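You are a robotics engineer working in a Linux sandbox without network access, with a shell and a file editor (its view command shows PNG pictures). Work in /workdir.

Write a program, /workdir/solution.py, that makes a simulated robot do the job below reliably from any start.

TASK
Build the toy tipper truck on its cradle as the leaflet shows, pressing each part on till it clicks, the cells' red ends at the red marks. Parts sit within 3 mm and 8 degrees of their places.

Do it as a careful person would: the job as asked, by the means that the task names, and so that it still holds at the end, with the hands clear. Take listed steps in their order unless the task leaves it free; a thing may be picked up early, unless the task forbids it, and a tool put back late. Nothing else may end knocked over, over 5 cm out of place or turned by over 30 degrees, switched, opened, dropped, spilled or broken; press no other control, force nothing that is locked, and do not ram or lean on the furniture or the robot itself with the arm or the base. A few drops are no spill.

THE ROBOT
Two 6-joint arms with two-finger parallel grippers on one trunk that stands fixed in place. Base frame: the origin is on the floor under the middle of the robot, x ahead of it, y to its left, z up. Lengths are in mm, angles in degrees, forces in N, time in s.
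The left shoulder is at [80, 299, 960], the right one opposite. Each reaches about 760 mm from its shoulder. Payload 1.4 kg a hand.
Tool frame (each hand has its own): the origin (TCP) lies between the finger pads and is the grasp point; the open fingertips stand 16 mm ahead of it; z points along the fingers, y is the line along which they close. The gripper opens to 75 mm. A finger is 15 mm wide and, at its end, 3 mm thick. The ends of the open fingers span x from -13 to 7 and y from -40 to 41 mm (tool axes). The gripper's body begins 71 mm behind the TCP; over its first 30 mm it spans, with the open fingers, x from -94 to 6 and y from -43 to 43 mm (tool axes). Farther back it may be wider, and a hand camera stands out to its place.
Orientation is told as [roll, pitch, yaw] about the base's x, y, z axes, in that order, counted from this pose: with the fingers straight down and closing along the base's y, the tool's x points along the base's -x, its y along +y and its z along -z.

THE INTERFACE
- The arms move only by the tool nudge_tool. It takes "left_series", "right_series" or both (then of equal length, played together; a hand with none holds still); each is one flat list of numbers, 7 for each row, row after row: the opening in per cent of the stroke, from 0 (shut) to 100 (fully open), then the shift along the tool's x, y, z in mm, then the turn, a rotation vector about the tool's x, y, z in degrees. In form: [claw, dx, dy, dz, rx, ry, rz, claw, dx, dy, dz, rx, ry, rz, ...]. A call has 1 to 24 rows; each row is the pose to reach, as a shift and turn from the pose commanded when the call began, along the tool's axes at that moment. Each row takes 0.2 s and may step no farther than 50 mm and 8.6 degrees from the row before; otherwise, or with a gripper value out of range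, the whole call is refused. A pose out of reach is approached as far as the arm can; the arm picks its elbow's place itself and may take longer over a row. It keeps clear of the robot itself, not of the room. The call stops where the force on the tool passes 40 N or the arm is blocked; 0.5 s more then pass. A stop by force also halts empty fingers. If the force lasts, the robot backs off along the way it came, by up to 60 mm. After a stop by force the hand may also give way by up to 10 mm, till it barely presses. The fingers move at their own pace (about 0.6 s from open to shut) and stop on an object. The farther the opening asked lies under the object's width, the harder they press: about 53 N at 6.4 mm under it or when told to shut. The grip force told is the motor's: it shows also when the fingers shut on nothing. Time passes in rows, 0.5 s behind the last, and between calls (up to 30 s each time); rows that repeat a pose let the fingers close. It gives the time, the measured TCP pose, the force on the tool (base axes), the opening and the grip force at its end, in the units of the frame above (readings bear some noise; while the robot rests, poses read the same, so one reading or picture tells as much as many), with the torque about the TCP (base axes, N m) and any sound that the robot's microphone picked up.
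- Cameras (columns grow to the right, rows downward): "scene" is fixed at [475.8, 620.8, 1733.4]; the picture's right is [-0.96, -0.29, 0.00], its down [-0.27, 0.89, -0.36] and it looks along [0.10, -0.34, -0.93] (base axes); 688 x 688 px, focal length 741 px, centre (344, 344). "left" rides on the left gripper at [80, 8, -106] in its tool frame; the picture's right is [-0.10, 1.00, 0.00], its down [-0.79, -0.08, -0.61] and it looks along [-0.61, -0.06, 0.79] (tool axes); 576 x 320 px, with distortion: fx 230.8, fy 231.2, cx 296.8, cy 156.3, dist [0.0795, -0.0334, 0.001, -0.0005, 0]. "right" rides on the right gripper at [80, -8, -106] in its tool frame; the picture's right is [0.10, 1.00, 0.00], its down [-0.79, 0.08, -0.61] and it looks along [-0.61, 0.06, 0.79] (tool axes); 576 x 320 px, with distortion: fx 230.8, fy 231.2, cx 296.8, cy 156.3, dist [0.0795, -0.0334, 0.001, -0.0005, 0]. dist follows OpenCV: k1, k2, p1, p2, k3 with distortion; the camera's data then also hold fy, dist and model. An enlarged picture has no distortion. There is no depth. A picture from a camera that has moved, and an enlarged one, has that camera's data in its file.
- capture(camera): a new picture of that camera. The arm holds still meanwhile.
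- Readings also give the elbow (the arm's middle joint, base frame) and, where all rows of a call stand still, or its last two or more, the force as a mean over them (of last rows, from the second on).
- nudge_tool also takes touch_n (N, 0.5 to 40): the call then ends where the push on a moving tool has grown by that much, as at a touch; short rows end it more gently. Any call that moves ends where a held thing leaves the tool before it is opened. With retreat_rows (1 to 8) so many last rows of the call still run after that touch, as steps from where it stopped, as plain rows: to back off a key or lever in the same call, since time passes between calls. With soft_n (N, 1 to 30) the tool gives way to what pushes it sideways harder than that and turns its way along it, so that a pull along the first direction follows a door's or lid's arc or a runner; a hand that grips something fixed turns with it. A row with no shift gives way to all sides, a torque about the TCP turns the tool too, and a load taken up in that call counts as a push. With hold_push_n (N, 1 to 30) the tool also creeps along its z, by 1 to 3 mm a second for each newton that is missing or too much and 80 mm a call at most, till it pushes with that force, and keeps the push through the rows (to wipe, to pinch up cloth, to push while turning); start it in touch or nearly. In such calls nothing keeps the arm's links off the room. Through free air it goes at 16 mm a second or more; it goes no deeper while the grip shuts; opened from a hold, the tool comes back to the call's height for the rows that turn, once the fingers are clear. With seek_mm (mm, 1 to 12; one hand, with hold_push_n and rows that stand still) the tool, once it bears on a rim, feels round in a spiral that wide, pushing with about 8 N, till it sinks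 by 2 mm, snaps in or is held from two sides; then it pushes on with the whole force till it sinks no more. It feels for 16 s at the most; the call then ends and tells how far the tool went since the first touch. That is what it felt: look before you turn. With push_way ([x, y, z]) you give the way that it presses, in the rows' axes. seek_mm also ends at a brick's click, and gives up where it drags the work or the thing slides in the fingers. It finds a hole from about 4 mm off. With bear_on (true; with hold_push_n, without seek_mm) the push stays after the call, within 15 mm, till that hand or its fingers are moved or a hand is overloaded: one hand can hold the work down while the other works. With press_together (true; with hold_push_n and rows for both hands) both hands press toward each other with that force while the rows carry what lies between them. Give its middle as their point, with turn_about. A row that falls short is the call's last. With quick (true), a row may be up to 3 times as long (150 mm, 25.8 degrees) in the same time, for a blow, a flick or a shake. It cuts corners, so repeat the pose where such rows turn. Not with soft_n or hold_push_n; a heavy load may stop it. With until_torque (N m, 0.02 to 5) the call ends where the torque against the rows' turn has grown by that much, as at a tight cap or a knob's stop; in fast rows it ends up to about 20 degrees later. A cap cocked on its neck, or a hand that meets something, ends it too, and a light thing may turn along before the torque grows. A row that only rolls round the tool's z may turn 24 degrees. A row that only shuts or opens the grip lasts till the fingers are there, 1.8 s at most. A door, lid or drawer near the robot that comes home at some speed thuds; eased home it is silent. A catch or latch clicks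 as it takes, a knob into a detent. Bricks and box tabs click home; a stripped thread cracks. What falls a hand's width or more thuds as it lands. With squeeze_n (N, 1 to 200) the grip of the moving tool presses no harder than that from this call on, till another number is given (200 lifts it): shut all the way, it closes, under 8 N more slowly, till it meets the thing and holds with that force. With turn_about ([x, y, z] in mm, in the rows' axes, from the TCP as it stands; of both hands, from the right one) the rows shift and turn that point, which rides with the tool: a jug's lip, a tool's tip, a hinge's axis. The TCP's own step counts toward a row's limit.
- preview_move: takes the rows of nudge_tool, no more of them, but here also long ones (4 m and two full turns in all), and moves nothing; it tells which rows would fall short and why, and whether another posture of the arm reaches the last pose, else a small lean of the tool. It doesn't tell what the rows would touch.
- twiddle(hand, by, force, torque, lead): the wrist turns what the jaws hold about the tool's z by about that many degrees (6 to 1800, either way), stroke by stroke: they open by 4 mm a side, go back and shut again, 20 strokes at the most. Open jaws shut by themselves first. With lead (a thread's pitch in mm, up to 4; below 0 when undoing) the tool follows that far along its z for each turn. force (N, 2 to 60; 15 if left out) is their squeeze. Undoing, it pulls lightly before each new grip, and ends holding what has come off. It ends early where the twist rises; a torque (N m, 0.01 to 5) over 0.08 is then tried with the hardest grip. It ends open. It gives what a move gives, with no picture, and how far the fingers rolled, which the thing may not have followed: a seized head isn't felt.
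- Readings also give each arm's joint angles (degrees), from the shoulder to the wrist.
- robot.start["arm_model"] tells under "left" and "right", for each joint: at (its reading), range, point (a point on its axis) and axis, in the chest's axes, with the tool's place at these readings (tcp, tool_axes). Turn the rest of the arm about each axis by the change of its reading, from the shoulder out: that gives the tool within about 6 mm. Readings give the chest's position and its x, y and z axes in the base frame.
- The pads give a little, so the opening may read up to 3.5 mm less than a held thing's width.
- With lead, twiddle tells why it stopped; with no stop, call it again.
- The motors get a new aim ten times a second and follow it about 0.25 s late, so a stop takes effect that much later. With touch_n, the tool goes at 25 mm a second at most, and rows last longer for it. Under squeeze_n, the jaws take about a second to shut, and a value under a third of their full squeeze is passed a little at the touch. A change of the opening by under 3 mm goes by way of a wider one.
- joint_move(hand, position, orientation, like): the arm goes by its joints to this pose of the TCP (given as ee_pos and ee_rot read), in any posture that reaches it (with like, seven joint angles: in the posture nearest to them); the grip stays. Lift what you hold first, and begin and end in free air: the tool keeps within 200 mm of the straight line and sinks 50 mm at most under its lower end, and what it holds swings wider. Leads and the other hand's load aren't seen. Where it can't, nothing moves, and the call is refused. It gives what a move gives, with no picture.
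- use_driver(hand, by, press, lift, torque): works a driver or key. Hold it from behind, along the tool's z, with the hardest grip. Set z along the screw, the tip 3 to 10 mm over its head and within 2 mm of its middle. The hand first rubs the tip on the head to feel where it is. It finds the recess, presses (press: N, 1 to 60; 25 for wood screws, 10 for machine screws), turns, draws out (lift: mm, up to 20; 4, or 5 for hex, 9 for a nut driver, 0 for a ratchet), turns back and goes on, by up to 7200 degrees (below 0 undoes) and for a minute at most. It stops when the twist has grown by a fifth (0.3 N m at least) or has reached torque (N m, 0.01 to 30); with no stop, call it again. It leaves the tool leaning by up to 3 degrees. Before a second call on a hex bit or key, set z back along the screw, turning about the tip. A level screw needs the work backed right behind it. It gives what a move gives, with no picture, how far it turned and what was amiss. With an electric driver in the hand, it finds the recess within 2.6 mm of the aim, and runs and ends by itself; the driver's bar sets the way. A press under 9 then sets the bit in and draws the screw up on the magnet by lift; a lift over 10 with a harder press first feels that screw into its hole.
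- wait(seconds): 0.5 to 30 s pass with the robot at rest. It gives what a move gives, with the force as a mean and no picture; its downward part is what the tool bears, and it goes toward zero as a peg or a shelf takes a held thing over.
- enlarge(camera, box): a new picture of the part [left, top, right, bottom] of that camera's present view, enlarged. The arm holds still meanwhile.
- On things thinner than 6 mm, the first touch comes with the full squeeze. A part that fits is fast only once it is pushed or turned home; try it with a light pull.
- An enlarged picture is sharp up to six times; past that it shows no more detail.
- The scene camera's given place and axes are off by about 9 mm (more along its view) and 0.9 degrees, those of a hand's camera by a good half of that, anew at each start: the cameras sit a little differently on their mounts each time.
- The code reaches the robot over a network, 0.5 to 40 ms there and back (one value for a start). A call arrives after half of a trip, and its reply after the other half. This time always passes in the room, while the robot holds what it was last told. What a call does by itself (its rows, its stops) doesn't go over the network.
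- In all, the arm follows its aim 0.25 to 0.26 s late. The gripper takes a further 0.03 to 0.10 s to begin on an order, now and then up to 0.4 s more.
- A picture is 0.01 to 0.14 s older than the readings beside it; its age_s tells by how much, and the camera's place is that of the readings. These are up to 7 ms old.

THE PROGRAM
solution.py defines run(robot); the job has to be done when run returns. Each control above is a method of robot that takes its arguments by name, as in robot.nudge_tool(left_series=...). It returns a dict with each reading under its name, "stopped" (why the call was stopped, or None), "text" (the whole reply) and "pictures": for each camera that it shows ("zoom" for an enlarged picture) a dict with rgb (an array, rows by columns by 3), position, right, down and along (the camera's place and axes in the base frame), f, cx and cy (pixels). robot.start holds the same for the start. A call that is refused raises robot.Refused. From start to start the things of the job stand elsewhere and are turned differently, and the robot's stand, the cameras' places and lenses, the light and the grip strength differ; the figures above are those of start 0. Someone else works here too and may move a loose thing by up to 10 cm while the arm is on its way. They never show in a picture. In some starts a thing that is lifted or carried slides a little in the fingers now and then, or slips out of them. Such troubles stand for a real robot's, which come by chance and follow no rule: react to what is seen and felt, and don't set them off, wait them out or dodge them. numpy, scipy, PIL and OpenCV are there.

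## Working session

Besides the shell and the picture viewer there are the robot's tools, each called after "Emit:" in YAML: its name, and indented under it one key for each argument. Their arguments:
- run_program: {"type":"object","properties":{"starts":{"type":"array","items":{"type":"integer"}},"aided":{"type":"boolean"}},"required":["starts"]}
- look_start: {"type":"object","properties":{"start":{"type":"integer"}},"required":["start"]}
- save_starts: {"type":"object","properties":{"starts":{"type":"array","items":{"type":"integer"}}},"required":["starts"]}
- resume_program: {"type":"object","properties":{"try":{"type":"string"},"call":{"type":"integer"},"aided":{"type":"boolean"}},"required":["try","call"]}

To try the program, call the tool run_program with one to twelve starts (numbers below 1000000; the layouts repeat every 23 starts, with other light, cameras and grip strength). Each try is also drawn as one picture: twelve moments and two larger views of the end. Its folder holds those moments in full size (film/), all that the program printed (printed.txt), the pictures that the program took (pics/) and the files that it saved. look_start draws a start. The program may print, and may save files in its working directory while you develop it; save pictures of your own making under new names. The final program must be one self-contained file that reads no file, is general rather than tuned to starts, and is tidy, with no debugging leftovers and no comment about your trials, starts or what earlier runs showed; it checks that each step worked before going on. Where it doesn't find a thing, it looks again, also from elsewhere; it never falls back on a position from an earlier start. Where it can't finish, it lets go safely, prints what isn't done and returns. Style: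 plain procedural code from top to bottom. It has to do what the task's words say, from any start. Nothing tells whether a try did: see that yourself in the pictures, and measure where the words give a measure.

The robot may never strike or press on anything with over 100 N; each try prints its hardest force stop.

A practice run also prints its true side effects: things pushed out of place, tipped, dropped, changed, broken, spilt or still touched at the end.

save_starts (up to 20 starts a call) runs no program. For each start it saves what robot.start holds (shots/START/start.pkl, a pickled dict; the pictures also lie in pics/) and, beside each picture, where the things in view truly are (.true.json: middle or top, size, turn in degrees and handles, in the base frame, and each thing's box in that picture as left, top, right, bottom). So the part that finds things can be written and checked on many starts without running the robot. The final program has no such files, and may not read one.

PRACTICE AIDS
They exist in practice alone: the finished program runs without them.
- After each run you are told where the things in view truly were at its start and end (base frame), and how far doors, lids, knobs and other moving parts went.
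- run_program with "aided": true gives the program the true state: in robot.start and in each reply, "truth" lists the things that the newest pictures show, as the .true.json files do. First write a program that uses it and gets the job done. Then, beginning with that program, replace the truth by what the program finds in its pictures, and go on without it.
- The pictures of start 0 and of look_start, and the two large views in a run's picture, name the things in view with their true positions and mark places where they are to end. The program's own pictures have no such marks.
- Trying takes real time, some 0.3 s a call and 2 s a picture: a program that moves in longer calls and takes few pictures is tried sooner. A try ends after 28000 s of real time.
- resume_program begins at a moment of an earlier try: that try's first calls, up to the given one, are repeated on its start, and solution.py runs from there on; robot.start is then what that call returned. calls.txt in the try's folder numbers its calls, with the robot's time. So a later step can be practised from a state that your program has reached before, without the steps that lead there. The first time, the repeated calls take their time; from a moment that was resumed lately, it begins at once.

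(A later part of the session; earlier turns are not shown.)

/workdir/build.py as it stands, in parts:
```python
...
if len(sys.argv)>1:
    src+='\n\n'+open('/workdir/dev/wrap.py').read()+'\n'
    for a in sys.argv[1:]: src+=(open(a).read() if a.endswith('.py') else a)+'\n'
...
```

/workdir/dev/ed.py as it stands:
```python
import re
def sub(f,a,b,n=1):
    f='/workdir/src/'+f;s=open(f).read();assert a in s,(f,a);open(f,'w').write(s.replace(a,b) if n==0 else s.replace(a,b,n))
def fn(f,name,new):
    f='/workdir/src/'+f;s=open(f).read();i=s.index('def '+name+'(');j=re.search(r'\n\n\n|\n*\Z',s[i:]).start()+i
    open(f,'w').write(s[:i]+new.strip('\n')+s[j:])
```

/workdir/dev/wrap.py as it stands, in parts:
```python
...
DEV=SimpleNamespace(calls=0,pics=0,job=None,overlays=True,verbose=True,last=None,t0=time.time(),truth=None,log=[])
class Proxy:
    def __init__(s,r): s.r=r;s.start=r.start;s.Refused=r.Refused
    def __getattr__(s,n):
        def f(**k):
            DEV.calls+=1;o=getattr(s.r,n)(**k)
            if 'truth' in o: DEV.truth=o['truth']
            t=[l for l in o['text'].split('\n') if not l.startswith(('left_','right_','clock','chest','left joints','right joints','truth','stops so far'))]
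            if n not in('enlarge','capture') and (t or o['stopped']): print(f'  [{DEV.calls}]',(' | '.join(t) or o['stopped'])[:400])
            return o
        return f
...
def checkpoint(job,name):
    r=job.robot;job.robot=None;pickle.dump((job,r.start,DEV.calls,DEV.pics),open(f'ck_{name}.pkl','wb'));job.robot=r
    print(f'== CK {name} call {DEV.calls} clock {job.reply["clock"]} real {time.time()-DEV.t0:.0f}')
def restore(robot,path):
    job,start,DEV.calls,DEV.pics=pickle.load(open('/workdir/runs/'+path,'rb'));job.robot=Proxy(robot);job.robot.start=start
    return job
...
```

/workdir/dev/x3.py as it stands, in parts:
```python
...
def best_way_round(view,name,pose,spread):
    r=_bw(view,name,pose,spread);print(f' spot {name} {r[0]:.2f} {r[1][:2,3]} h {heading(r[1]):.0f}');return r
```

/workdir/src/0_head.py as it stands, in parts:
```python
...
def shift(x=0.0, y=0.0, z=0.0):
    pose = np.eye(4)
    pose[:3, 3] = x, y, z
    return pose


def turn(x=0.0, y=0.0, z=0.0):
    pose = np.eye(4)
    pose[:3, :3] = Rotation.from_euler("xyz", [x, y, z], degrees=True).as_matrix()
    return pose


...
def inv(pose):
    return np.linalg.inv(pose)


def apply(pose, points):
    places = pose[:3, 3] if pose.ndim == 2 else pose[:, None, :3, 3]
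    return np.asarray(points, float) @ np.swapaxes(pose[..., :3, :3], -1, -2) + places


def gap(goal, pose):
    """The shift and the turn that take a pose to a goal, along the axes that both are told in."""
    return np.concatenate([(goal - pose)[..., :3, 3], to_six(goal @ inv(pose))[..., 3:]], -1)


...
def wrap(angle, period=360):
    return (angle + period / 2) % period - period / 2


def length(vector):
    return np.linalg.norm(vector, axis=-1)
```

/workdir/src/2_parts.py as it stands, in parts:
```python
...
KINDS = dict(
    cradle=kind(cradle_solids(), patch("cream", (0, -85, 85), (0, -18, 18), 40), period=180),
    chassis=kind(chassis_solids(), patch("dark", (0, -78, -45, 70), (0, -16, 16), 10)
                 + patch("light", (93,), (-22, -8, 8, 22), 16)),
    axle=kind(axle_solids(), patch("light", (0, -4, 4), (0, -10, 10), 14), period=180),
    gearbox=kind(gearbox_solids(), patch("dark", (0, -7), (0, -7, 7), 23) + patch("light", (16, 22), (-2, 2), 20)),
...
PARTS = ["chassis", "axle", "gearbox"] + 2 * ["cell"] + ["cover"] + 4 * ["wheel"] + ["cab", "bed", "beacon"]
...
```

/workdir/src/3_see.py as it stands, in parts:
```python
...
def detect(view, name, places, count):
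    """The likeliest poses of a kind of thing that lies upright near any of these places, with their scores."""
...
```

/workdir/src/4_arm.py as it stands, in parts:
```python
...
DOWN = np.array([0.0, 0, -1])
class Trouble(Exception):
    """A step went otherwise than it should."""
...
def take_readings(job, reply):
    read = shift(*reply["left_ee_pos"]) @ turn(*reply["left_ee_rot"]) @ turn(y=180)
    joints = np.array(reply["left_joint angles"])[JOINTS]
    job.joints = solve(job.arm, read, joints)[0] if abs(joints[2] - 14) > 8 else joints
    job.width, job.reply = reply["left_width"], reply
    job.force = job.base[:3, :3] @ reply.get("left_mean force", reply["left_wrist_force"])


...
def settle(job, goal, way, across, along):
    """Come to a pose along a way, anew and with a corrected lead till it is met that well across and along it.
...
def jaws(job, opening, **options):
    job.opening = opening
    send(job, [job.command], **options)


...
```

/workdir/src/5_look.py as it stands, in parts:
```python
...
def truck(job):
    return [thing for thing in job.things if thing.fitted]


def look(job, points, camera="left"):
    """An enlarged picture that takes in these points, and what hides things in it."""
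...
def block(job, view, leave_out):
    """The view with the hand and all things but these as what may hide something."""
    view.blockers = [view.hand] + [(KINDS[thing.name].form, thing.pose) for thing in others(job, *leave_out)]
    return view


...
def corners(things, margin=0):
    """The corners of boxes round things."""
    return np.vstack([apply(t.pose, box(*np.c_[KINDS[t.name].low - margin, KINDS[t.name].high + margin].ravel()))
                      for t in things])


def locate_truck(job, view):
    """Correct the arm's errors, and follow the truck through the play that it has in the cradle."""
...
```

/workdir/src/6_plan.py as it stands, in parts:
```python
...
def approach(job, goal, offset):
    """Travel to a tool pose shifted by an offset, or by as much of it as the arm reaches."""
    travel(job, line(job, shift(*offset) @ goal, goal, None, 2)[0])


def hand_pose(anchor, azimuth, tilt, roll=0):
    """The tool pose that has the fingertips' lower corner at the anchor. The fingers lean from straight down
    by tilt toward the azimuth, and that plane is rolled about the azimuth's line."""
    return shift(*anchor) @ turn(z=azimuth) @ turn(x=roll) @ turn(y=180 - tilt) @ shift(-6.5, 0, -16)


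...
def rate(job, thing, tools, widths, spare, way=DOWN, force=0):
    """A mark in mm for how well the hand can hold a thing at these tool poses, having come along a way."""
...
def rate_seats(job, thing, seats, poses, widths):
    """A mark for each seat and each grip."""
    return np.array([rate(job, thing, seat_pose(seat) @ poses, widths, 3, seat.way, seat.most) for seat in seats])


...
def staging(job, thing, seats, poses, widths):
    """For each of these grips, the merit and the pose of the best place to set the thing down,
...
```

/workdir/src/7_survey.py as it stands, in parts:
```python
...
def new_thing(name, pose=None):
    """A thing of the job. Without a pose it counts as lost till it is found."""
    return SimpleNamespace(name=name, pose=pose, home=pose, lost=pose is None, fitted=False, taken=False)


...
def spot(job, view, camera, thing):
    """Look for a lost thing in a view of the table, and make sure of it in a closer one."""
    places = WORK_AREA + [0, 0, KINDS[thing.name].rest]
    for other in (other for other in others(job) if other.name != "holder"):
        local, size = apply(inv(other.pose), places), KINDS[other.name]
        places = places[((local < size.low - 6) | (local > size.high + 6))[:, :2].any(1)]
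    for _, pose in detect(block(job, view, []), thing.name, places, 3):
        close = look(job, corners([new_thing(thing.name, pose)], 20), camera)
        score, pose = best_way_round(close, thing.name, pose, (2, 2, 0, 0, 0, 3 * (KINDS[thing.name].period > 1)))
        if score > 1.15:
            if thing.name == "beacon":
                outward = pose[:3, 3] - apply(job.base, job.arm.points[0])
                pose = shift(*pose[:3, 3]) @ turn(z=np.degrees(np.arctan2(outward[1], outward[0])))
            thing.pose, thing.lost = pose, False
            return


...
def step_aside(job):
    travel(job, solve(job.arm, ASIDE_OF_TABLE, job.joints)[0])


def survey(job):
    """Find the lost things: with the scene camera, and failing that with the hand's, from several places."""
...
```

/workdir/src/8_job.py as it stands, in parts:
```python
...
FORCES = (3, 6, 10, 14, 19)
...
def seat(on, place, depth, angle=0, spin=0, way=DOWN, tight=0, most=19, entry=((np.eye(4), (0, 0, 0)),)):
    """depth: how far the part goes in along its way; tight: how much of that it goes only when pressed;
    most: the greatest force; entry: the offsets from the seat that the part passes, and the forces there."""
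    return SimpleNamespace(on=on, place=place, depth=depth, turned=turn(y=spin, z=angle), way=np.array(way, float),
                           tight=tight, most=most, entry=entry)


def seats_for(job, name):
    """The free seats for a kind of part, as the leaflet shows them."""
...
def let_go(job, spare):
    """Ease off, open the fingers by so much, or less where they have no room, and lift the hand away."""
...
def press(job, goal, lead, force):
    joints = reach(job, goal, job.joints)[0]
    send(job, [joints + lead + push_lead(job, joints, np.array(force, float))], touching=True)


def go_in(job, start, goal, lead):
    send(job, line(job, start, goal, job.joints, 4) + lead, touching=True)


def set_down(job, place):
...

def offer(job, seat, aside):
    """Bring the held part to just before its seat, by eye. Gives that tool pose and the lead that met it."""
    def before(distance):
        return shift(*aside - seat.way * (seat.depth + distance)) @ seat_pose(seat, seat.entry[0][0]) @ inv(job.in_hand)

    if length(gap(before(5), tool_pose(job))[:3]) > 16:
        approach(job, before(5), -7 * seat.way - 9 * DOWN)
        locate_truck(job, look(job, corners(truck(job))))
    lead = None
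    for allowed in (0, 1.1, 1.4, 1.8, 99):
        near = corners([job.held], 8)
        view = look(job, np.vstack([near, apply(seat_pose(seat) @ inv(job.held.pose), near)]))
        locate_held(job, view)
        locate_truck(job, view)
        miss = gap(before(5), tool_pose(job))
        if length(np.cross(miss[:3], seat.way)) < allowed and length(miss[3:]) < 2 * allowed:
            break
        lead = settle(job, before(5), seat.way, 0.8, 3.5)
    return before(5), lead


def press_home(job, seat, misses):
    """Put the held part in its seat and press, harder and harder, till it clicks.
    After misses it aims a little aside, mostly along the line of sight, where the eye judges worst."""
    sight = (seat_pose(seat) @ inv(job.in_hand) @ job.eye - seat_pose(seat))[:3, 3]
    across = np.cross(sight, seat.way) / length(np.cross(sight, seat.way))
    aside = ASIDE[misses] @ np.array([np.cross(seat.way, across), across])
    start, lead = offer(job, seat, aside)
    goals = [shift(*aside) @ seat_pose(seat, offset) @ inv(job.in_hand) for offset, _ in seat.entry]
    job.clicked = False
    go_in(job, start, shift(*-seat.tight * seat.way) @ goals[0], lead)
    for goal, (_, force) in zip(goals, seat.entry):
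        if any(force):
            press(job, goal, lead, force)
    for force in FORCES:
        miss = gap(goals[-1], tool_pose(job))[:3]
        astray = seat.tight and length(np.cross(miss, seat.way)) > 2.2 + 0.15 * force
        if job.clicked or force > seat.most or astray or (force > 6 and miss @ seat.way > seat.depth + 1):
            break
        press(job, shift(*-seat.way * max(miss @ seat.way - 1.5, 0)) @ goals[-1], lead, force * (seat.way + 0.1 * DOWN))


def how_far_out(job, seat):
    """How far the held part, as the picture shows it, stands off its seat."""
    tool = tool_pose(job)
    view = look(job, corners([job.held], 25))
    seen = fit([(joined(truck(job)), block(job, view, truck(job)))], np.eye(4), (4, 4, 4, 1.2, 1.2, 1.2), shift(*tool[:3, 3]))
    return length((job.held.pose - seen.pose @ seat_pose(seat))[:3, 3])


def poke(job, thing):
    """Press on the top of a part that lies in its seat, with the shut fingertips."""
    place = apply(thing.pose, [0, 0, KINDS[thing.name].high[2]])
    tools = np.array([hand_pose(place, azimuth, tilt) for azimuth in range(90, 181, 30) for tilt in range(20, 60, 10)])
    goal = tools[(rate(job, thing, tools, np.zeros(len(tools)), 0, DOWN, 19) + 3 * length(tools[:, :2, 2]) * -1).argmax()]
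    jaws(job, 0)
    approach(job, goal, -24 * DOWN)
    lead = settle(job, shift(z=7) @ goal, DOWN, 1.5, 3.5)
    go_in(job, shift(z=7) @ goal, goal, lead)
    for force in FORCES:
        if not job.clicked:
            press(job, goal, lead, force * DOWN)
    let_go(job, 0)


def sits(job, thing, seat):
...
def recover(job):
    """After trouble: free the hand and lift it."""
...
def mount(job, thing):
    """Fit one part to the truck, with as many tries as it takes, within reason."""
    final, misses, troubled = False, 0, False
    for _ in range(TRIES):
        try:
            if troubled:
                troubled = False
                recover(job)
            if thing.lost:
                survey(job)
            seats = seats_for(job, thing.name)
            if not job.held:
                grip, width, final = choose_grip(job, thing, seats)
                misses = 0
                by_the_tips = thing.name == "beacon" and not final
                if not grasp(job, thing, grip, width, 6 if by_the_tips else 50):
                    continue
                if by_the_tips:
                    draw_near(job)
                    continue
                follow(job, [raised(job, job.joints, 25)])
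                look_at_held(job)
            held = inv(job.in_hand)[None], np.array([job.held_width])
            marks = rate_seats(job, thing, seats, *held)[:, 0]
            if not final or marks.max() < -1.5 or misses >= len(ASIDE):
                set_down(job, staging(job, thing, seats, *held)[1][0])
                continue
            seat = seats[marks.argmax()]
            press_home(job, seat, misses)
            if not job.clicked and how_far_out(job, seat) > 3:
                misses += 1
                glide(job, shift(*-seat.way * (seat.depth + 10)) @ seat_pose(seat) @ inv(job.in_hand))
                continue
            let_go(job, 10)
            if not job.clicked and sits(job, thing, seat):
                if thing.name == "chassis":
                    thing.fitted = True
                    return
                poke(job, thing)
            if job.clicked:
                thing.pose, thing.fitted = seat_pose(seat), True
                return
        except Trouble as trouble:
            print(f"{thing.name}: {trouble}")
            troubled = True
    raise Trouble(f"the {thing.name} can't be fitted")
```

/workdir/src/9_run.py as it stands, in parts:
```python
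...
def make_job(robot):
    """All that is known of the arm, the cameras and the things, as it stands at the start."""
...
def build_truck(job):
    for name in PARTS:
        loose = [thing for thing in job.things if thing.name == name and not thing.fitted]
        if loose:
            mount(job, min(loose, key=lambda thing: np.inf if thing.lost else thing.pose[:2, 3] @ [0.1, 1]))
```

```bash
cd /workdir && python3 - <<'E'
import sys,re
sys.path.insert(0,'/workdir/dev')
from ed import *
sub('7_survey.py','''    for _, pose in detect(block(job, view, []), thing.name, places, 3):
        close = look(job, corners([new_thing(thing.name, pose)], 20), camera)
        score, pose = best_way_round(close, thing.name, pose, (2, 2, 0, 0, 0, 3 * (KINDS[thing.name].period > 1)))
        if score > 1.15:
            if thing.name == "beacon":
                outward = pose[:3, 3] - apply(job.base, job.arm.points[0])
                pose = shift(*pose[:3, 3]) @ turn(z=np.degrees(np.arctan2(outward[1], outward[0])))
            thing.pose, thing.lost = pose, False
            return
''','''    best = 1.0
    for _, pose in detect(block(job, view, []), thing.name, places, 3):
        close = look(job, corners([new_thing(thing.name, pose)], 20), camera)
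        score, pose = best_way_round(close, thing.name, pose, (2, 2, 0, 0, 0, 3 * (KINDS[thing.name].period > 1)))
        if thing.name == "beacon":
            outward = pose[:3, 3] - apply(job.base, job.arm.points[0])
            pose = shift(*pose[:3, 3]) @ turn(z=np.degrees(np.arctan2(outward[1], outward[0])))
        if score > best:
            best, thing.pose, thing.lost = score, pose, False
        if best > 1.2:
            break
''')
sub('8_job.py','''        locate_truck(job, view)
        miss = gap(before(5)''','''        locate_truck(job, view)
        if rate_seats(job, job.held, [seat], *present_grip(job))[0, 0] < -1.5:
            raise Trouble(f"the {job.held.name} lies badly in the fingers")
        miss = gap(before(5)''')
sub('8_job.py','''def offer(job''','''def present_grip(job):
    return inv(job.in_hand)[None], np.array([job.held_width])


def offer(job''')
sub('8_job.py','''    start, lead = offer(job, seat, aside)
''','''    job.clicked = False
    start, lead = offer(job, seat, aside)
''')
sub('8_job.py','''    job.clicked = False
    go_in(''','''    go_in(''')
fn('8_job.py','poke','''def poke(job, thing):
    """Press on the top of a part that lies in its seat, with the shut fingertips."""
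    place = apply(thing.pose, dict(cab=(-15, 0, 50), bed=(0, 0, 9.4)).get(thing.name, (0, 0, KINDS[thing.name].high[2])))
    tools = np.array([hand_pose(place, azimuth, tilt) for azimuth in range(90, 181, 30) for tilt in range(20, 60, 10)])
    marks = rate(job, None, shift(z=4) @ tools, np.zeros(len(tools)), 0, DOWN, 19)
    goal = tools[(marks - 3 * length(tools[:, :2, 2])).argmax()]
    jaws(job, 0)
    approach(job, goal, -24 * DOWN)
    lead = settle(job, shift(z=7) @ goal, DOWN, 1.5, 3.5)
    go_in(job, shift(z=7) @ goal, goal, lead)
    for force in FORCES:
        if not job.clicked:
            press(job, goal, lead, force * DOWN)
    let_go(job, 0)
''')
sub('8_job.py','''            held = inv(job.in_hand)[None], np.array([job.held_width])
            marks = rate_seats(job, thing, seats, *held)[:, 0]
''','''            marks = rate_seats(job, thing, seats, *present_grip(job))[:, 0]
''')
sub('8_job.py','staging(job, thing, seats, *held)','staging(job, thing, seats, *present_grip(job))')
sub('8_job.py','if not job.clicked and how_far_out(job, seat) > 3:','if not job.clicked and (seat.tight or how_far_out(job, seat) > 3):')
sub('8_job.py','''                survey(job)
            seats''','''                survey(job)
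            if thing.lost:
                break
            seats''')
sub('8_job.py','''        except Trouble as trouble:''','''        except (Trouble, job.robot.Refused) as trouble:''')
sub('8_job.py','''f"the {thing.name} can't be fitted"''','''f"the {thing.name} can't be {'found' if thing.lost else 'fitted'}"''')
open('src/9_run.py','a').write('''

def leave(job):
    """Put down what the hand still holds, and take the hand away."""
    if job.held:
        recover(job)
        set_down(job, staging(job, job.held, seats_for(job, job.held.name), *present_grip(job))[1][0])
    if truck(job):
        step_aside(job)


def run(robot):
    job = make_job(robot)
    for steps in ((get_ready, build_truck), (leave,)):
        try:
            for step in steps:
                step(job)
        except (Trouble, robot.Refused) as trouble:
            print(trouble)
    left = [thing.name for thing in job.things if thing.name in PARTS and not thing.fitted]
    print("Not fitted: " + ", ".join(left) if left else "The truck is built.")
''')
s=open('dev/wrap.py').read()
if 'builtins' not in s:
    s=s.replace("class Proxy:",'''import builtins
def print(*a,**k):
    s=' '.join(map(str,a))
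    if os.path.basename(os.getcwd()).count('_start'):
        open('log.txt','a').write(s+'\\n')
        if not s.startswith((' ','==')): builtins.print(f'[{DEV.calls}]',s[:150])
    else: builtins.print(*a,**k)
class Proxy:''')
open('dev/wrap.py','w').write(s)
open('dev/x3.py','a').write('''_run=run
_ready=get_ready
def get_ready(job): _ready(job);checkpoint(job,'ready')
def resume(robot,path):
    job=restore(robot,path);take_readings(job,robot.start)
    try: build_truck(job)
    except Trouble as e: print(e)
    leave(job)
''')
E
cat > dev/r.py <<'E'
def run(robot): _run(Proxy(robot))
E
cat > lg.sh <<'E'
#!/bin/bash
# lg.sh RUN [from-pattern] [lines] : log without fit lines ; V=1 keeps them
f=/workdir/runs/$1/log.txt
if [ -n "$V" ]; then c="cat"; else c="grep -v ^..o[0-9]"; fi
if [ -n "$2" ]; then $c $f | grep -A${3:-40} -m1 -e "$2" | cut -c1-190; else $c $f | cut -c1-190; fi
E
python3 build.py dev/x3.py dev/r.py
```

```text
(no output)
```

Emit:
run_program:
  starts: [1,3,5,9]
  aided: true

```text
start 1: the program ran to its end; ended at 981 s after 556 calls; force stops 0; side effects: none; picture: runs/031_start1/film.png
truly, at the start (base frame, mm): truck chassis middle [530.0, 240.0, 765.0], turned -133.0 degrees; drive gearbox middle [504.0, 343.0, 759.0], turned -53.0 degrees; front axle middle [421.0, 239.0, 755.0], turned -37.0 degrees; truck wheel middle [439.0, 73.0, 776.0], turned -135.0 degrees; truck wheel middle [382.0, 17.0, 776.0], turned -135.0 degrees; truck wheel middle [482.0, 30.0, 776.0], turned -135.0 degrees; truck wheel middle [425.0, -26.0, 776.0], turned -135.0 degrees; pen cell middle [361.0, 164.0, 761.0], turned -135.0 degrees; pen cell middle [393.0, 142.0, 761.0], turned -135.0 degrees; battery cover middle [556.0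, 410.0, 758.0], turned -126.0 degrees; truck cab middle [684.0, 372.0, 776.0], turned -135.0 degrees; roof beacon middle [760.0, 420.0, 756.0], turned -170.0 degrees; tipper bed middle [755.0, 322.0, 769.0], turned -133.0 degrees
truly, at the end (base frame, mm): truck chassis middle [599.0, 175.0, 805.0], turned -136.0 degrees; drive gearbox middle [637.0, 212.0, 803.0], turned -136.0 degrees; front axle middle [558.0, 135.0, 798.0], turned 44.0 degrees; truck wheel middle [620.0, 247.0, 798.0], turned -136.0 degrees; truck wheel middle [499.0, 196.0, 756.0], turned -135.0 degrees; truck wheel middle [482.0, 30.0, 776.0], turned -135.0 degrees; truck wheel middle [425.0, -26.0, 776.0], turned -135.0 degrees; pen cell middle [586.0, 178.0, 805.0], turned -137.0 degrees; pen cell middle [601.0, 162.0, 804.0], turned 45.0 degrees; battery cover middle [594.0, 170.0, 805.0], turned -136.0 degrees; truck cab middle [684.0, 372.0, 776.0], turned -135.0 degrees; roof beacon middle [760.0, 420.0, 756.0], turned -170.0 degrees; tipper bed middle [755.0, 322.0, 769.0], turned -133.0 degrees
[349] cell: the cell isn't where it was
[476] wheel: the wheel doesn't show in the fingers
[477] wheel: the wheel left the fingers
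[487] wheel: the hand can't get at the wheel
[490] wheel: the hand can't get at the wheel
[493] wheel: the hand can't get at the wheel
[496] wheel: the hand can't get at the wheel
[499] wheel: the hand can't get at the wheel
[502] wheel: the hand can't get at the wheel
[505] wheel: the hand can't get at the wheel
[508] wheel: the hand can't get at the wheel
[511] wheel: the hand can't get at the wheel
[514] wheel: the hand can't get at the wheel
[517] wheel: the hand can't get at the wheel
[520] wheel: the hand can't get at the wheel
[523] wheel: the hand can't get at the wheel
[526] wheel: the hand can't get at the wheel
[529] wheel: the hand can't get at the wheel
[532] wheel: the hand can't get at the wheel
[535] wheel: the hand can't get at the wheel
[538] wheel: the hand can't get at the wheel
[541] wheel: the hand can't get at the wheel
[544] wheel: the hand can't get at the wheel
[547] wheel: the hand can't get at the wheel
[550] wheel: the hand can't get at the wheel
[551] the wheel can't be fitted
[556] Not fitted: wheel, wheel, wheel, cab, bed, beacon

start 3: the program ran to its end; ended at 1040 s after 585 calls; force stops 0; side effects: none; picture: runs/031_start3/film.png
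truly, at the start (base frame, mm): truck chassis middle [533.0, 218.0, 765.0], turned -127.0 degrees; drive gearbox middle [502.0, 314.0, 759.0], turned -44.0 degrees; front axle middle [433.0, 262.0, 755.0], turned -44.0 degrees; truck wheel middle [439.0, 73.0, 776.0], turned -135.0 degrees; truck wheel middle [382.0, 17.0, 776.0], turned -135.0 degrees; truck wheel middle [482.0, 30.0, 776.0], turned -135.0 degrees; truck wheel middle [425.0, -26.0, 776.0], turned -135.0 degrees; pen cell middle [365.0, 169.0, 761.0], turned -135.0 degrees; pen cell middle [393.0, 142.0, 761.0], turned -135.0 degrees; battery cover middle [586.0, 386.0, 758.0], turned -135.0 degrees; truck cab middle [662.0, 348.0, 776.0], turned -130.0 degrees; roof beacon middle [718.0, 400.0, 756.0], turned -116.0 degrees; tipper bed middle [773.0, 337.0, 769.0], turned -137.0 degrees
truly, at the end (base frame, mm): truck chassis middle [598.0, 175.0, 805.0], turned -135.0 degrees; drive gearbox middle [636.0, 212.0, 803.0], turned -135.0 degrees; front axle middle [558.0, 134.0, 798.0], turned 44.0 degrees; truck wheel middle [618.0, 247.0, 798.0], turned -135.0 degrees; truck wheel middle [532.0, 161.0, 798.0], turned -136.0 degrees; truck wheel middle [584.0, 108.0, 798.0], turned -136.0 degrees; truck wheel middle [671.0, 195.0, 798.0], turned -135.0 degrees; pen cell middle [585.0, 177.0, 804.0], turned -135.0 degrees; pen cell middle [601.0, 162.0, 805.0], turned 46.0 degrees; battery cover middle [593.0, 169.0, 805.0], turned -135.0 degrees; truck cab middle [554.0, 131.0, 834.0], turned -135.0 degrees; roof beacon middle [557.0, 134.0, 865.0], turned -135.0 degrees; tipper bed middle [622.0, 198.0, 837.0], turned -135.0 degrees
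[585] The truck is built.

start 5: the program ran to its end; ended at 1321 s after 725 calls; force stops 0; side effects: none; picture: runs/031_start5/film.png
truly, at the start (base frame, mm): truck chassis middle [529.0, 231.0, 765.0], turned -129.0 degrees; drive gearbox middle [513.0, 370.0, 759.0], turned -44.0 degrees; front axle middle [428.0, 276.0, 755.0], turned -33.0 degrees; truck wheel middle [439.0, 73.0, 776.0], turned -135.0 degrees; truck wheel middle [382.0, 17.0, 776.0], turned -135.0 degrees; truck wheel middle [482.0, 30.0, 776.0], turned -135.0 degrees; truck wheel middle [425.0, -26.0, 776.0], turned -135.0 degrees; pen cell middle [365.0, 169.0, 761.0], turned -135.0 degrees; pen cell middle [393.0, 142.0, 761.0], turned -135.0 degrees; battery cover middle [630.0, 397.0, 758.0], turned -138.0 degrees; truck cab middle [675.0, 333.0, 776.0], turned -147.0 degrees; roof beacon middle [748.0, 430.0, 756.0], turned -171.0 degrees; tipper bed middle [760.0, 298.0, 769.0], turned -134.0 degrees
truly, at the end (base frame, mm): truck chassis middle [598.0, 175.0, 805.0], turned -135.0 degrees; drive gearbox middle [636.0, 212.0, 803.0], turned -134.0 degrees; front axle middle [558.0, 134.0, 798.0], turned 46.0 degrees; truck wheel middle [617.0, 246.0, 798.0], turned -134.0 degrees; truck wheel middle [531.0, 160.0, 798.0], turned -134.0 degrees; truck wheel middle [585.0, 108.0, 798.0], turned -134.0 degrees; truck wheel middle [671.0, 195.0, 798.0], turned -134.0 degrees; pen cell middle [585.0, 177.0, 805.0], turned -135.0 degrees; pen cell middle [601.0, 162.0, 804.0], turned 45.0 degrees; battery cover middle [593.0, 169.0, 805.0], turned -135.0 degrees; truck cab middle [554.0, 131.0, 834.0], turned -135.0 degrees; roof beacon middle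 [557.0, 134.0, 865.0], turned 171.0 degrees; tipper bed middle [622.0, 198.0, 837.0], turned -135.0 degrees
[154] gearbox: the gearbox isn't where it was
[725] The truck is built.

start 9: the program ran to its end; ended at 1191 s after 687 calls; force stops 0; side effects: none; picture: runs/031_start9/film.png
truly, at the start (base frame, mm): truck chassis middle [527.0, 223.0, 765.0], turned -137.0 degrees; drive gearbox middle [537.0, 350.0, 759.0], turned -53.0 degrees; front axle middle [466.0, 267.0, 755.0], turned -64.0 degrees; truck wheel middle [439.0, 73.0, 776.0], turned -135.0 degrees; truck wheel middle [382.0, 17.0, 776.0], turned -135.0 degrees; truck wheel middle [482.0, 30.0, 776.0], turned -135.0 degrees; truck wheel middle [425.0, -26.0, 776.0], turned -135.0 degrees; pen cell middle [365.0, 169.0, 761.0], turned -135.0 degrees; pen cell middle [393.0, 142.0, 761.0], turned -135.0 degrees; battery cover middle [586.0, 426.0, 758.0], turned -115.0 degrees; truck cab middle [689.0, 367.0, 776.0], turned -136.0 degrees; roof beacon middle [728.0, 463.0, 756.0], turned -125.0 degrees; tipper bed middle [793.0, 332.0, 769.0], turned -122.0 degrees
truly, at the end (base frame, mm): truck chassis middle [600.0, 173.0, 812.0], turned -138.0 degrees; drive gearbox middle [640.0, 209.0, 813.0], turned -138.0 degrees; front axle middle [558.0, 136.0, 801.0], turned 42.0 degrees; truck wheel middle [624.0, 245.0, 810.0], turned -138.0 degrees; truck wheel middle [533.0, 164.0, 802.0], turned -138.0 degrees; truck wheel middle [583.0, 109.0, 800.0], turned -138.0 degrees; truck wheel middle [439.0, 74.0, 776.0], turned -134.0 degrees; pen cell middle [587.0, 177.0, 811.0], turned -139.0 degrees; pen cell middle [602.0, 161.0, 810.0], turned 42.0 degrees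; battery cover middle [594.0, 168.0, 811.0], turned -138.0 degrees; truck cab middle [689.0, 367.0, 776.0], turned -136.0 degrees; roof beacon middle [728.0, 463.0, 756.0], turned -125.0 degrees; tipper bed middle [793.0, 332.0, 769.0], turned -122.0 degrees
[548] wheel: the truck doesn't show as it should
[553] wheel: the truck doesn't show as it should
[558] wheel: the truck doesn't show as it should
[563] wheel: the truck doesn't show as it should
[569] wheel: the truck doesn't show as it should
[575] wheel: the truck doesn't show as it should
[581] wheel: the truck doesn't show as it should
[587] wheel: the truck doesn't show as it should
[593] wheel: the truck doesn't show as it should
[599] wheel: the truck doesn't show as it should
[605] wheel: the truck doesn't show as it should
[611] wheel: the truck doesn't show as it should
[617] wheel: the truck doesn't show as it should
[623] wheel: the truck doesn't show as it should
[629] wheel: the truck doesn't show as it should
[635] wheel: the truck doesn't show as it should
[641] wheel: the truck doesn't show as it should
[647] wheel: the truck doesn't show as it should
[653] wheel: the truck doesn't show as it should
[658] wheel: the truck doesn't show as it should
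[663] wheel: the truck doesn't show as it should
[668] wheel: the truck doesn't show as it should
[669] the wheel can't be fitted
[687] Not fitted: wheel, cab, bed, beacon
```

```bash
cd /workdir; ./lg.sh 031_start1 | grep -v "^ spot\|can't get" | sed -n '1,150p' | cut -c1-170
```

```text
== CK ready call 43 clock 114.6 real 235
 choose_grip[43] chassis at [  2.5 -95.3   0. ] h 2: N [50. -0.  8.] az 180 tilt 26 final True 
 grasp[52] True width 53.7 in hand [-0.8  0.  -1.6 -0.   0.1  0. ] q [ 17.1  42.2  96.   27.8 114.3  62.4] 17s
 offer[70] 16 calls aside [0. 0. 0.] miss [ 0.3  0.7 -0.4  0.   0.  -0.1] q [ 22.1  59.1  51.1  58.  115.2  67. ] 52s
 press[72] F [ 0.   0.  -3.3] off [ 0.5 -0.  -0.8 -0.1 -0.   0.1] read [-0.3  0.6  4.9] 
 press[73] F [ 0.   0.  -6.6] off [ 0.4 -0.2 -1.7 -0.  -0.1  0. ] read [-0.6  1.6 10.4] 
 press_home[73] clicked False read [-0.6  1.6 10.4] 60s
 how_far_out[74] 0.8 
 sits[80] True [ 1.2 -0.6  0.1  0.4  0.  -0. ] 
  TRUE chassis [-0.4 -1.6 40.   0. ] 0 [('chassis', '[0. 0. 0. 0.]', 0)]
== CK chassis1 call 81 clock 174.5 real 331
 choose_grip[81] axle at [  82.8 -171.9    0. ] h 98: N [-6.   0.   8.5] az -0 tilt 28 final True 
 grasp[95] True width 28.8 in hand [-2.2  0.  -0.9  0.  -0.2  0. ] q [  6.4  23.4 131.5  -2.   77.  -26.6] 24s
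 offer[108] 11 calls aside [0. 0. 0.] miss [ 0.4  0.2 -1.5  0.2 -0.2 -0.2] q [ 22.9  57.1  53.5  58.  113.3  67.2] 43s
 press[110] F [ 0.   0.  -3.3] off [-1.6  0.4  1.7 -0.1  1.4  0.2] read [-0.4  1.6  6.5] 
 press[111] F [ 0.   0.  -6.6] off [-0.7  0.5  0.4 -0.3  1.2 -0. ] read [ 1.4 -2.3  7.9] 
 press_home[111] clicked False read [ 1.4 -2.3  7.9] 51s
 how_far_out[112] 16.1 
 offer[118] 5 calls aside [ 1.2 -0.1  0. ] miss [-0.4 -0.   1.4  0.1  0.2  0.1] q [ 22.9  57.1  54.   57.4 112.9  67. ] 26s
 press[120] F [ 0.   0.  -3.3] off [ 0.7  0.6  0.9 -0.   0.2 -0.2] read [-0.1  1.4  7.5] 
 press[121] F [ 0.   0.  -6.6] off [ 0.9  0.4  0.5  0.1  0.2 -0. ] read [ 0.4 -0.1  9.7] 
 press[122] F [  0.   0. -11.] off [ 0.8 -0.3 -0.4 -0.1 -0.1  0.1] read [ 1.7 -0.2 11.6] 
 press[123] F [  0.    0.  -15.4] off [ 1.9 -0.5 -2.  -0.3 -0.3 -0. ] read [ 1.  -1.  15.9] 
  [124] heard: snap
 press[124] F [  0.    0.  -20.9] off [ 3.1 -2.  -4.9 -0.8 -0.6 -0.2] read [ 0.6  0.1 20.8] 
 press_home[124] clicked True read [ 0.6  0.1 20.8] 36s
  TRUE chassis [-1.1 -0.8 40.   0. ] 0 [('axle', '[ 60.3  -0.7   3.  180. ]', 0)]
== CK axle1 call 128 clock 258.3 real 461
 choose_grip[128] gearbox at [ -51.3 -198.6    0. ] h 81: N [-6.   0.  12.5] az -0 tilt 20 final False 
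 grasp[138] True width 25.0 in hand [-2.5  0.  -0.   0.   0.1  0. ] q [ -9.3  42.5  93.3  33.6  72.7 -61.2] 20s
 press[147] F [ 0.  0. -2.] off [ 2.6 -3.6 -5.2 -0.9 -0.4  0.1] read [-0.4  0.1  0.2] 
 set_down[150] [  79.1 -167.3    0. ] h 24 21s
 choose_grip[150] gearbox at [  79.1 -167.3    0. ] h 24: N [-1.   0.  12.5] az 180 tilt 44 final True 
 grasp[161] True width 25.4 in hand [-2.2  0.  -0.2  0.  -0.2 -0. ] q [ 25.   37.3 109.3  37.3 134.7  98.3] 20s
 offer[174] 11 calls aside [0. 0. 0.] miss [-0.   0.6  1.   0.   0.  -0. ] q [ 16.3  61.9  49.7  41.3 128.5  52.4] 48s
 press[176] F [ 0.   0.  -3.3] off [ 0.6  0.4 -0.4  0.1  0.1  0.1] read [ 0.  -2.8  3.8] 
  [177] heard: snap
 press[177] F [ 0.   0.  -6.6] off [ 1.2 -0.  -2.8 -0.  -0.1  0. ] read [ 0.2 -2.5  7.1] 
 press_home[177] clicked True read [ 0.2 -2.5  7.1] 57s
  TRUE chassis [-1.1 -0.8 40.   0. ] 0 [('gearbox', '[-61.   -0.7   3.4   0. ]', 0)]
== CK gearbox1 call 181 clock 352.8 real 598
 choose_grip[181] cell at [ 178.8 -161.6   12.5] h 0: N [ 5.  -0.  -3.5] az 180 tilt 24 final True 
 grasp[190] True width 12.6 in hand [-1.2  0.  -0.5 -0.   0.5  0. ] q [ 31.5  24.3 125.8  21.9 114.1  75.9] 18s
 offer[203] 11 calls aside [0. 0. 0.] miss [ 0.1  0.   0.9  0.2  0.1 -0.2] q [ 19.5  55.6  57.8  49.4 119.7  62.1] 51s
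 press[205] F [ 0  0 -1] off [-1.8 -0.5  3.3 -0.3  0.9  0.4] read [ 1.7 -1.9  3.6] 
 press[206] F [ 2  0 -2] off [-1.1  2.3  3.6 -0.2  0.8  0.1] read [-0.9 -0.1  5. ] 
 press[207] F [ 5  0 -2] off [ 2.9  2.  -0.2 -0.1  0.4 -0.4] read [-3.3 -0.9  4.6] 
 press[208] F [ 4  0 -3] off [ 3.7  0.9 -0.7 -0.3  0.9 -0.2] read [-0.2 -2.7  4.5] 
  [209] heard: snap
 press[209] F [ 0.   0.  -3.3] off [-0.7 -0.4 -0.5 -0.4  1.   0.4] read [ 2.6 -3.1  4.6] 
 press_home[209] clicked True read [ 2.6 -3.1  4.6] 65s
  TRUE chassis [-0.4 -0.1 40.   0. ] 0 [('cell', '[ 10.1 -11.3  17.    1. ]', 10)]
== CK cell1 call 213 clock 405.9 real 690
 choose_grip[213] cell at [ 172.1 -123.4   12.5] h 0: N [-5.   0.  -3.5] az -0 tilt 16 final False 
 grasp[223] True width 12.6 in hand [-1.1  0.  -0.6  0.  -0.4  0. ] q [  25.    34.8  107.3   41.5   75.2 -109.8] 21s
 press[233] F [ 0.  0. -2.] off [ 0.3 -0.2  0.4 -0.4  0.1  0.1] read [ 0.6 -0.2  6.1] 
 set_down[236] [ 174.3 -125.8    8.7] h 180 29s
 choose_grip[236] cell at [ 174.3 -125.8    8.7] h 180: N [-5.   0.  -3.5] az -0 tilt 28 final False 
 grasp[251] True width 12.7 in hand [-0.2  0.  -2.4  0.   0.1  0. ] q [ 34.4  28.6 120.   23.8 119.   79. ] 28s
 press[260] F [ 0.  0. -2.] off [ 0.  -1.8  1.7 -0.2 -0.  -0.1] read [-0.2 -1.4  5.7] 
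 set_down[263] [ 174.3 -125.8    8.7] h 180 17s
 choose_grip[263] cell at [ 174.3 -125.8    8.7] h 180: N [-5.   0.  -3.5] az -0 tilt 28 final False 
 grasp[278] True width 12.5 in hand [-1.5  0.  -1.   0.   0.   0. ] q [ 34.5  29.  119.1  24.6 119.1  79.3] 23s
 press[287] F [ 0.  0. -2.] off [ 0.1 -1.1  2.2 -0.2  0.2 -0. ] read [ 0.8 -0.2  5.3] 
 set_down[290] [ 174.3 -125.8    8.7] h 180 18s
 choose_grip[290] cell at [ 174.3 -125.8    8.7] h 180: N [-5.   0.  -3.5] az -0 tilt 28 final False 
 grasp[302] True width 12.7 in hand [-0.1  0.  -1.4  0.   0.3  0. ] q [ 33.9  27.6 121.5  22.7 119.1  77.9] 22s
 press[311] F [ 0.  0. -2.] off [ 1.1 -1.5  2.  -0.1 -0.   0.1] read [0.3 0.3 5.2] 
 set_down[314] [ 174.3 -125.8    8.7] h 180 20s
 choose_grip[314] cell at [ 174.3 -125.8    8.7] h 180: N [-5.   0.  -3.5] az -0 tilt 28 final False 
 grasp[326] True width 13.0 in hand [-0.3  0.  -0.4  0.  -0.   0. ] q [ 34.1  27.2 121.9  23.3 118.9  78.6] 24s
 press[335] F [ 0.  0. -2.] off [-0.1 -0.2  2.2  0.1  0.   0. ] read [ 0.3 -0.4  4.5] 
 set_down[338] [ 174.3 -125.8    8.7] h 180 21s
 choose_grip[338] cell at [ 174.3 -125.8    8.7] h 180: N [-5.   0.  -3.5] az -0 tilt 28 final False 
cell: the cell isn't where it was
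 choose_grip[357] cell at [ 176.  -161.8   12.5] h -180: N [-5.   0.  -3.5] az -0 tilt 28 final True 
 grasp[367] True width 12.9 in hand [ 1.4  0.  -0.5  0.  -0.1  0. ] q [ 33.3  24.3 125.9  21.6 118.2  77.3] 21s
 offer[382] 13 calls aside [0. 0. 0.] miss [-0.7 -0.2  0.4 -0.1  0.2  0. ] q [ 21.7  59.8  50.1  51.6 123.   63. ] 68s
 press[384] F [ 0  0 -1] off [0.5 0.7 3.6 0.2 0.1 0. ] read [0.8 0.9 3.2] 
 press[385] F [ 2  0 -2] off [-0.7  1.9  2.9  0.1  0.9 -0. ] read [-1.6 -1.5  4.6] 
 press[386] F [ 5  0 -2] off [ 2.9  1.9  0.4 -0.2  0.3 -0.3] read [-4.   1.4  4.7] 
 press[387] F [ 4  0 -3] off [ 3.5  0.6 -0.7 -0.4  0.8 -0.1] read [-1.5 -2.2  2.9] 
 press[388] F [ 0.   0.  -3.3] off [-0.9 -0.4 -0.2 -0.4  1.   0.2] read [-0.5  0.8  5.8] 
 press[389] F [ 0.   0.  -6.6] off [-0.  -0.8 -1.7 -0.6  0.8  0.2] read [ 0.5 -3.4  5.9] 
  [390] heard: snap
 press[390] F [  0.   0. -11.] off [ 0.4 -1.  -4.3 -0.7  0.5  0.2] read [-0.9 -0.3 10.6] 
 press_home[390] clicked True read [-0.9 -0.3 10.6] 86s
  TRUE chassis [-0.4 -1.6 40.   0. ] 0 [('cell', '[ 10.1 -11.3  17.   -1. ]', 7), ('cell', '[ 10.8  10.6  16.  180. ]', 101)]
== CK cell2 call 394 clock 678.0 real 1098
 choose_grip[394] cover at [-133.9 -197.4    0. ] h 9: N [ 6. -0.  9.] az 180 tilt 30 final True 
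 grasp[404] True width 52.9 in hand [-0.9  0.  -0.1 -0.   0.6 -0. ] q [ -7.7  47.7  87.2  20.5 112.7  43.2] 24s
 offer[416] 10 calls aside [0. 0. 0.] miss [ 0.1  0.5  0.5  0.3  0.  -0. ] q [ 19.9  58.5  50.7  54.4 117.9  62.2] 46s
  [418] heard: snap
 press[418] F [ 0.   0.  -3.3] off [-0.6  0.3 -0.6  0.2  0.3 -0.1] read [-2.2  2.2  7.3] 
 press_home[418] clicked True read [-2.2  2.2  7.3] 56s
  TRUE chassis [-0.4 -1.6 40.   0. ] 0 [('cover', '[10.1  0.   7.1  0. ]', 0)]
== CK cover1 call 422 clock 724.2 real 1189
 choose_grip[422] wheel at [188.4 -41.4  27.5] h 0: N [-0. -4. -5.] az 90 tilt 32 final True 
 grasp[434] True width 42.3 in hand [-1.9  0.  -1.5  0.  -0.2  0. ] q [ 30.4  31.  115.2   1.1  83.2 -11.5] 30s
 offer[449] 13 calls aside [0. 0. 0.] miss [ 0.3  0.5 -0.7 -0.1 -0.2 -0.1] q [  0.6  52.   71.   30.3  68.6 -39. ] 66s
 press[451] F [ 0.   3.  -0.3] off [-0.5  7.2  2.5  0.9  0.6 -0.5] read [-0.9 -1.  -0.7] 
  [452] heard: snap
 press[452] F [ 0.   6.  -0.6] off [ 0.3  1.8  1.8  0.6  0.2 -0.7] read [-0.  -7.3  1.5] 
 press_home[452] clicked True read [-0.  -7.3  1.5] 77s
  TRUE chassis [-1.1 -0.8 40.  -1. ] 0 [('wheel', '[-62.1 -37.2  10.    0. ]', 90)]
== CK wheel1 call 456 clock 783.1 real 1310
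 choose_grip[456] wheel at [268.4 -41.4  27.5] h 0: N [-0. -4. -5.] az 90 tilt 36 final True 
 grasp[466] True width 42.5 in hand [-2.5 -0.   0.8  0.  -0.2  0. ] q [ 42.5  26.6 124.4  -8.6  89.6  -0.9] 24s
wheel: the wheel doesn't show in the fingers
  [477] stopped in row 1 (left hand): the held thing left the tool; the commanded pose is now the measured one
wheel: the wheel left the fingers
  [549] left hand out of reach, approached as far as the arm can: row 1 (row 1: the arm would meet the robot's body; short by 14.0 mm and 1.0 degrees)
  TRUE chassis [-1.1 -0.8 40.  -1. ] 0 [('wheel', '[-62.1 -37.2  10.    0. ]', 90)]
== CK wheel1 call 551 clock 963.7 real 1614
the wheel can't be fitted
Not fitted: wheel, wheel, wheel, cab, bed, beacon
```

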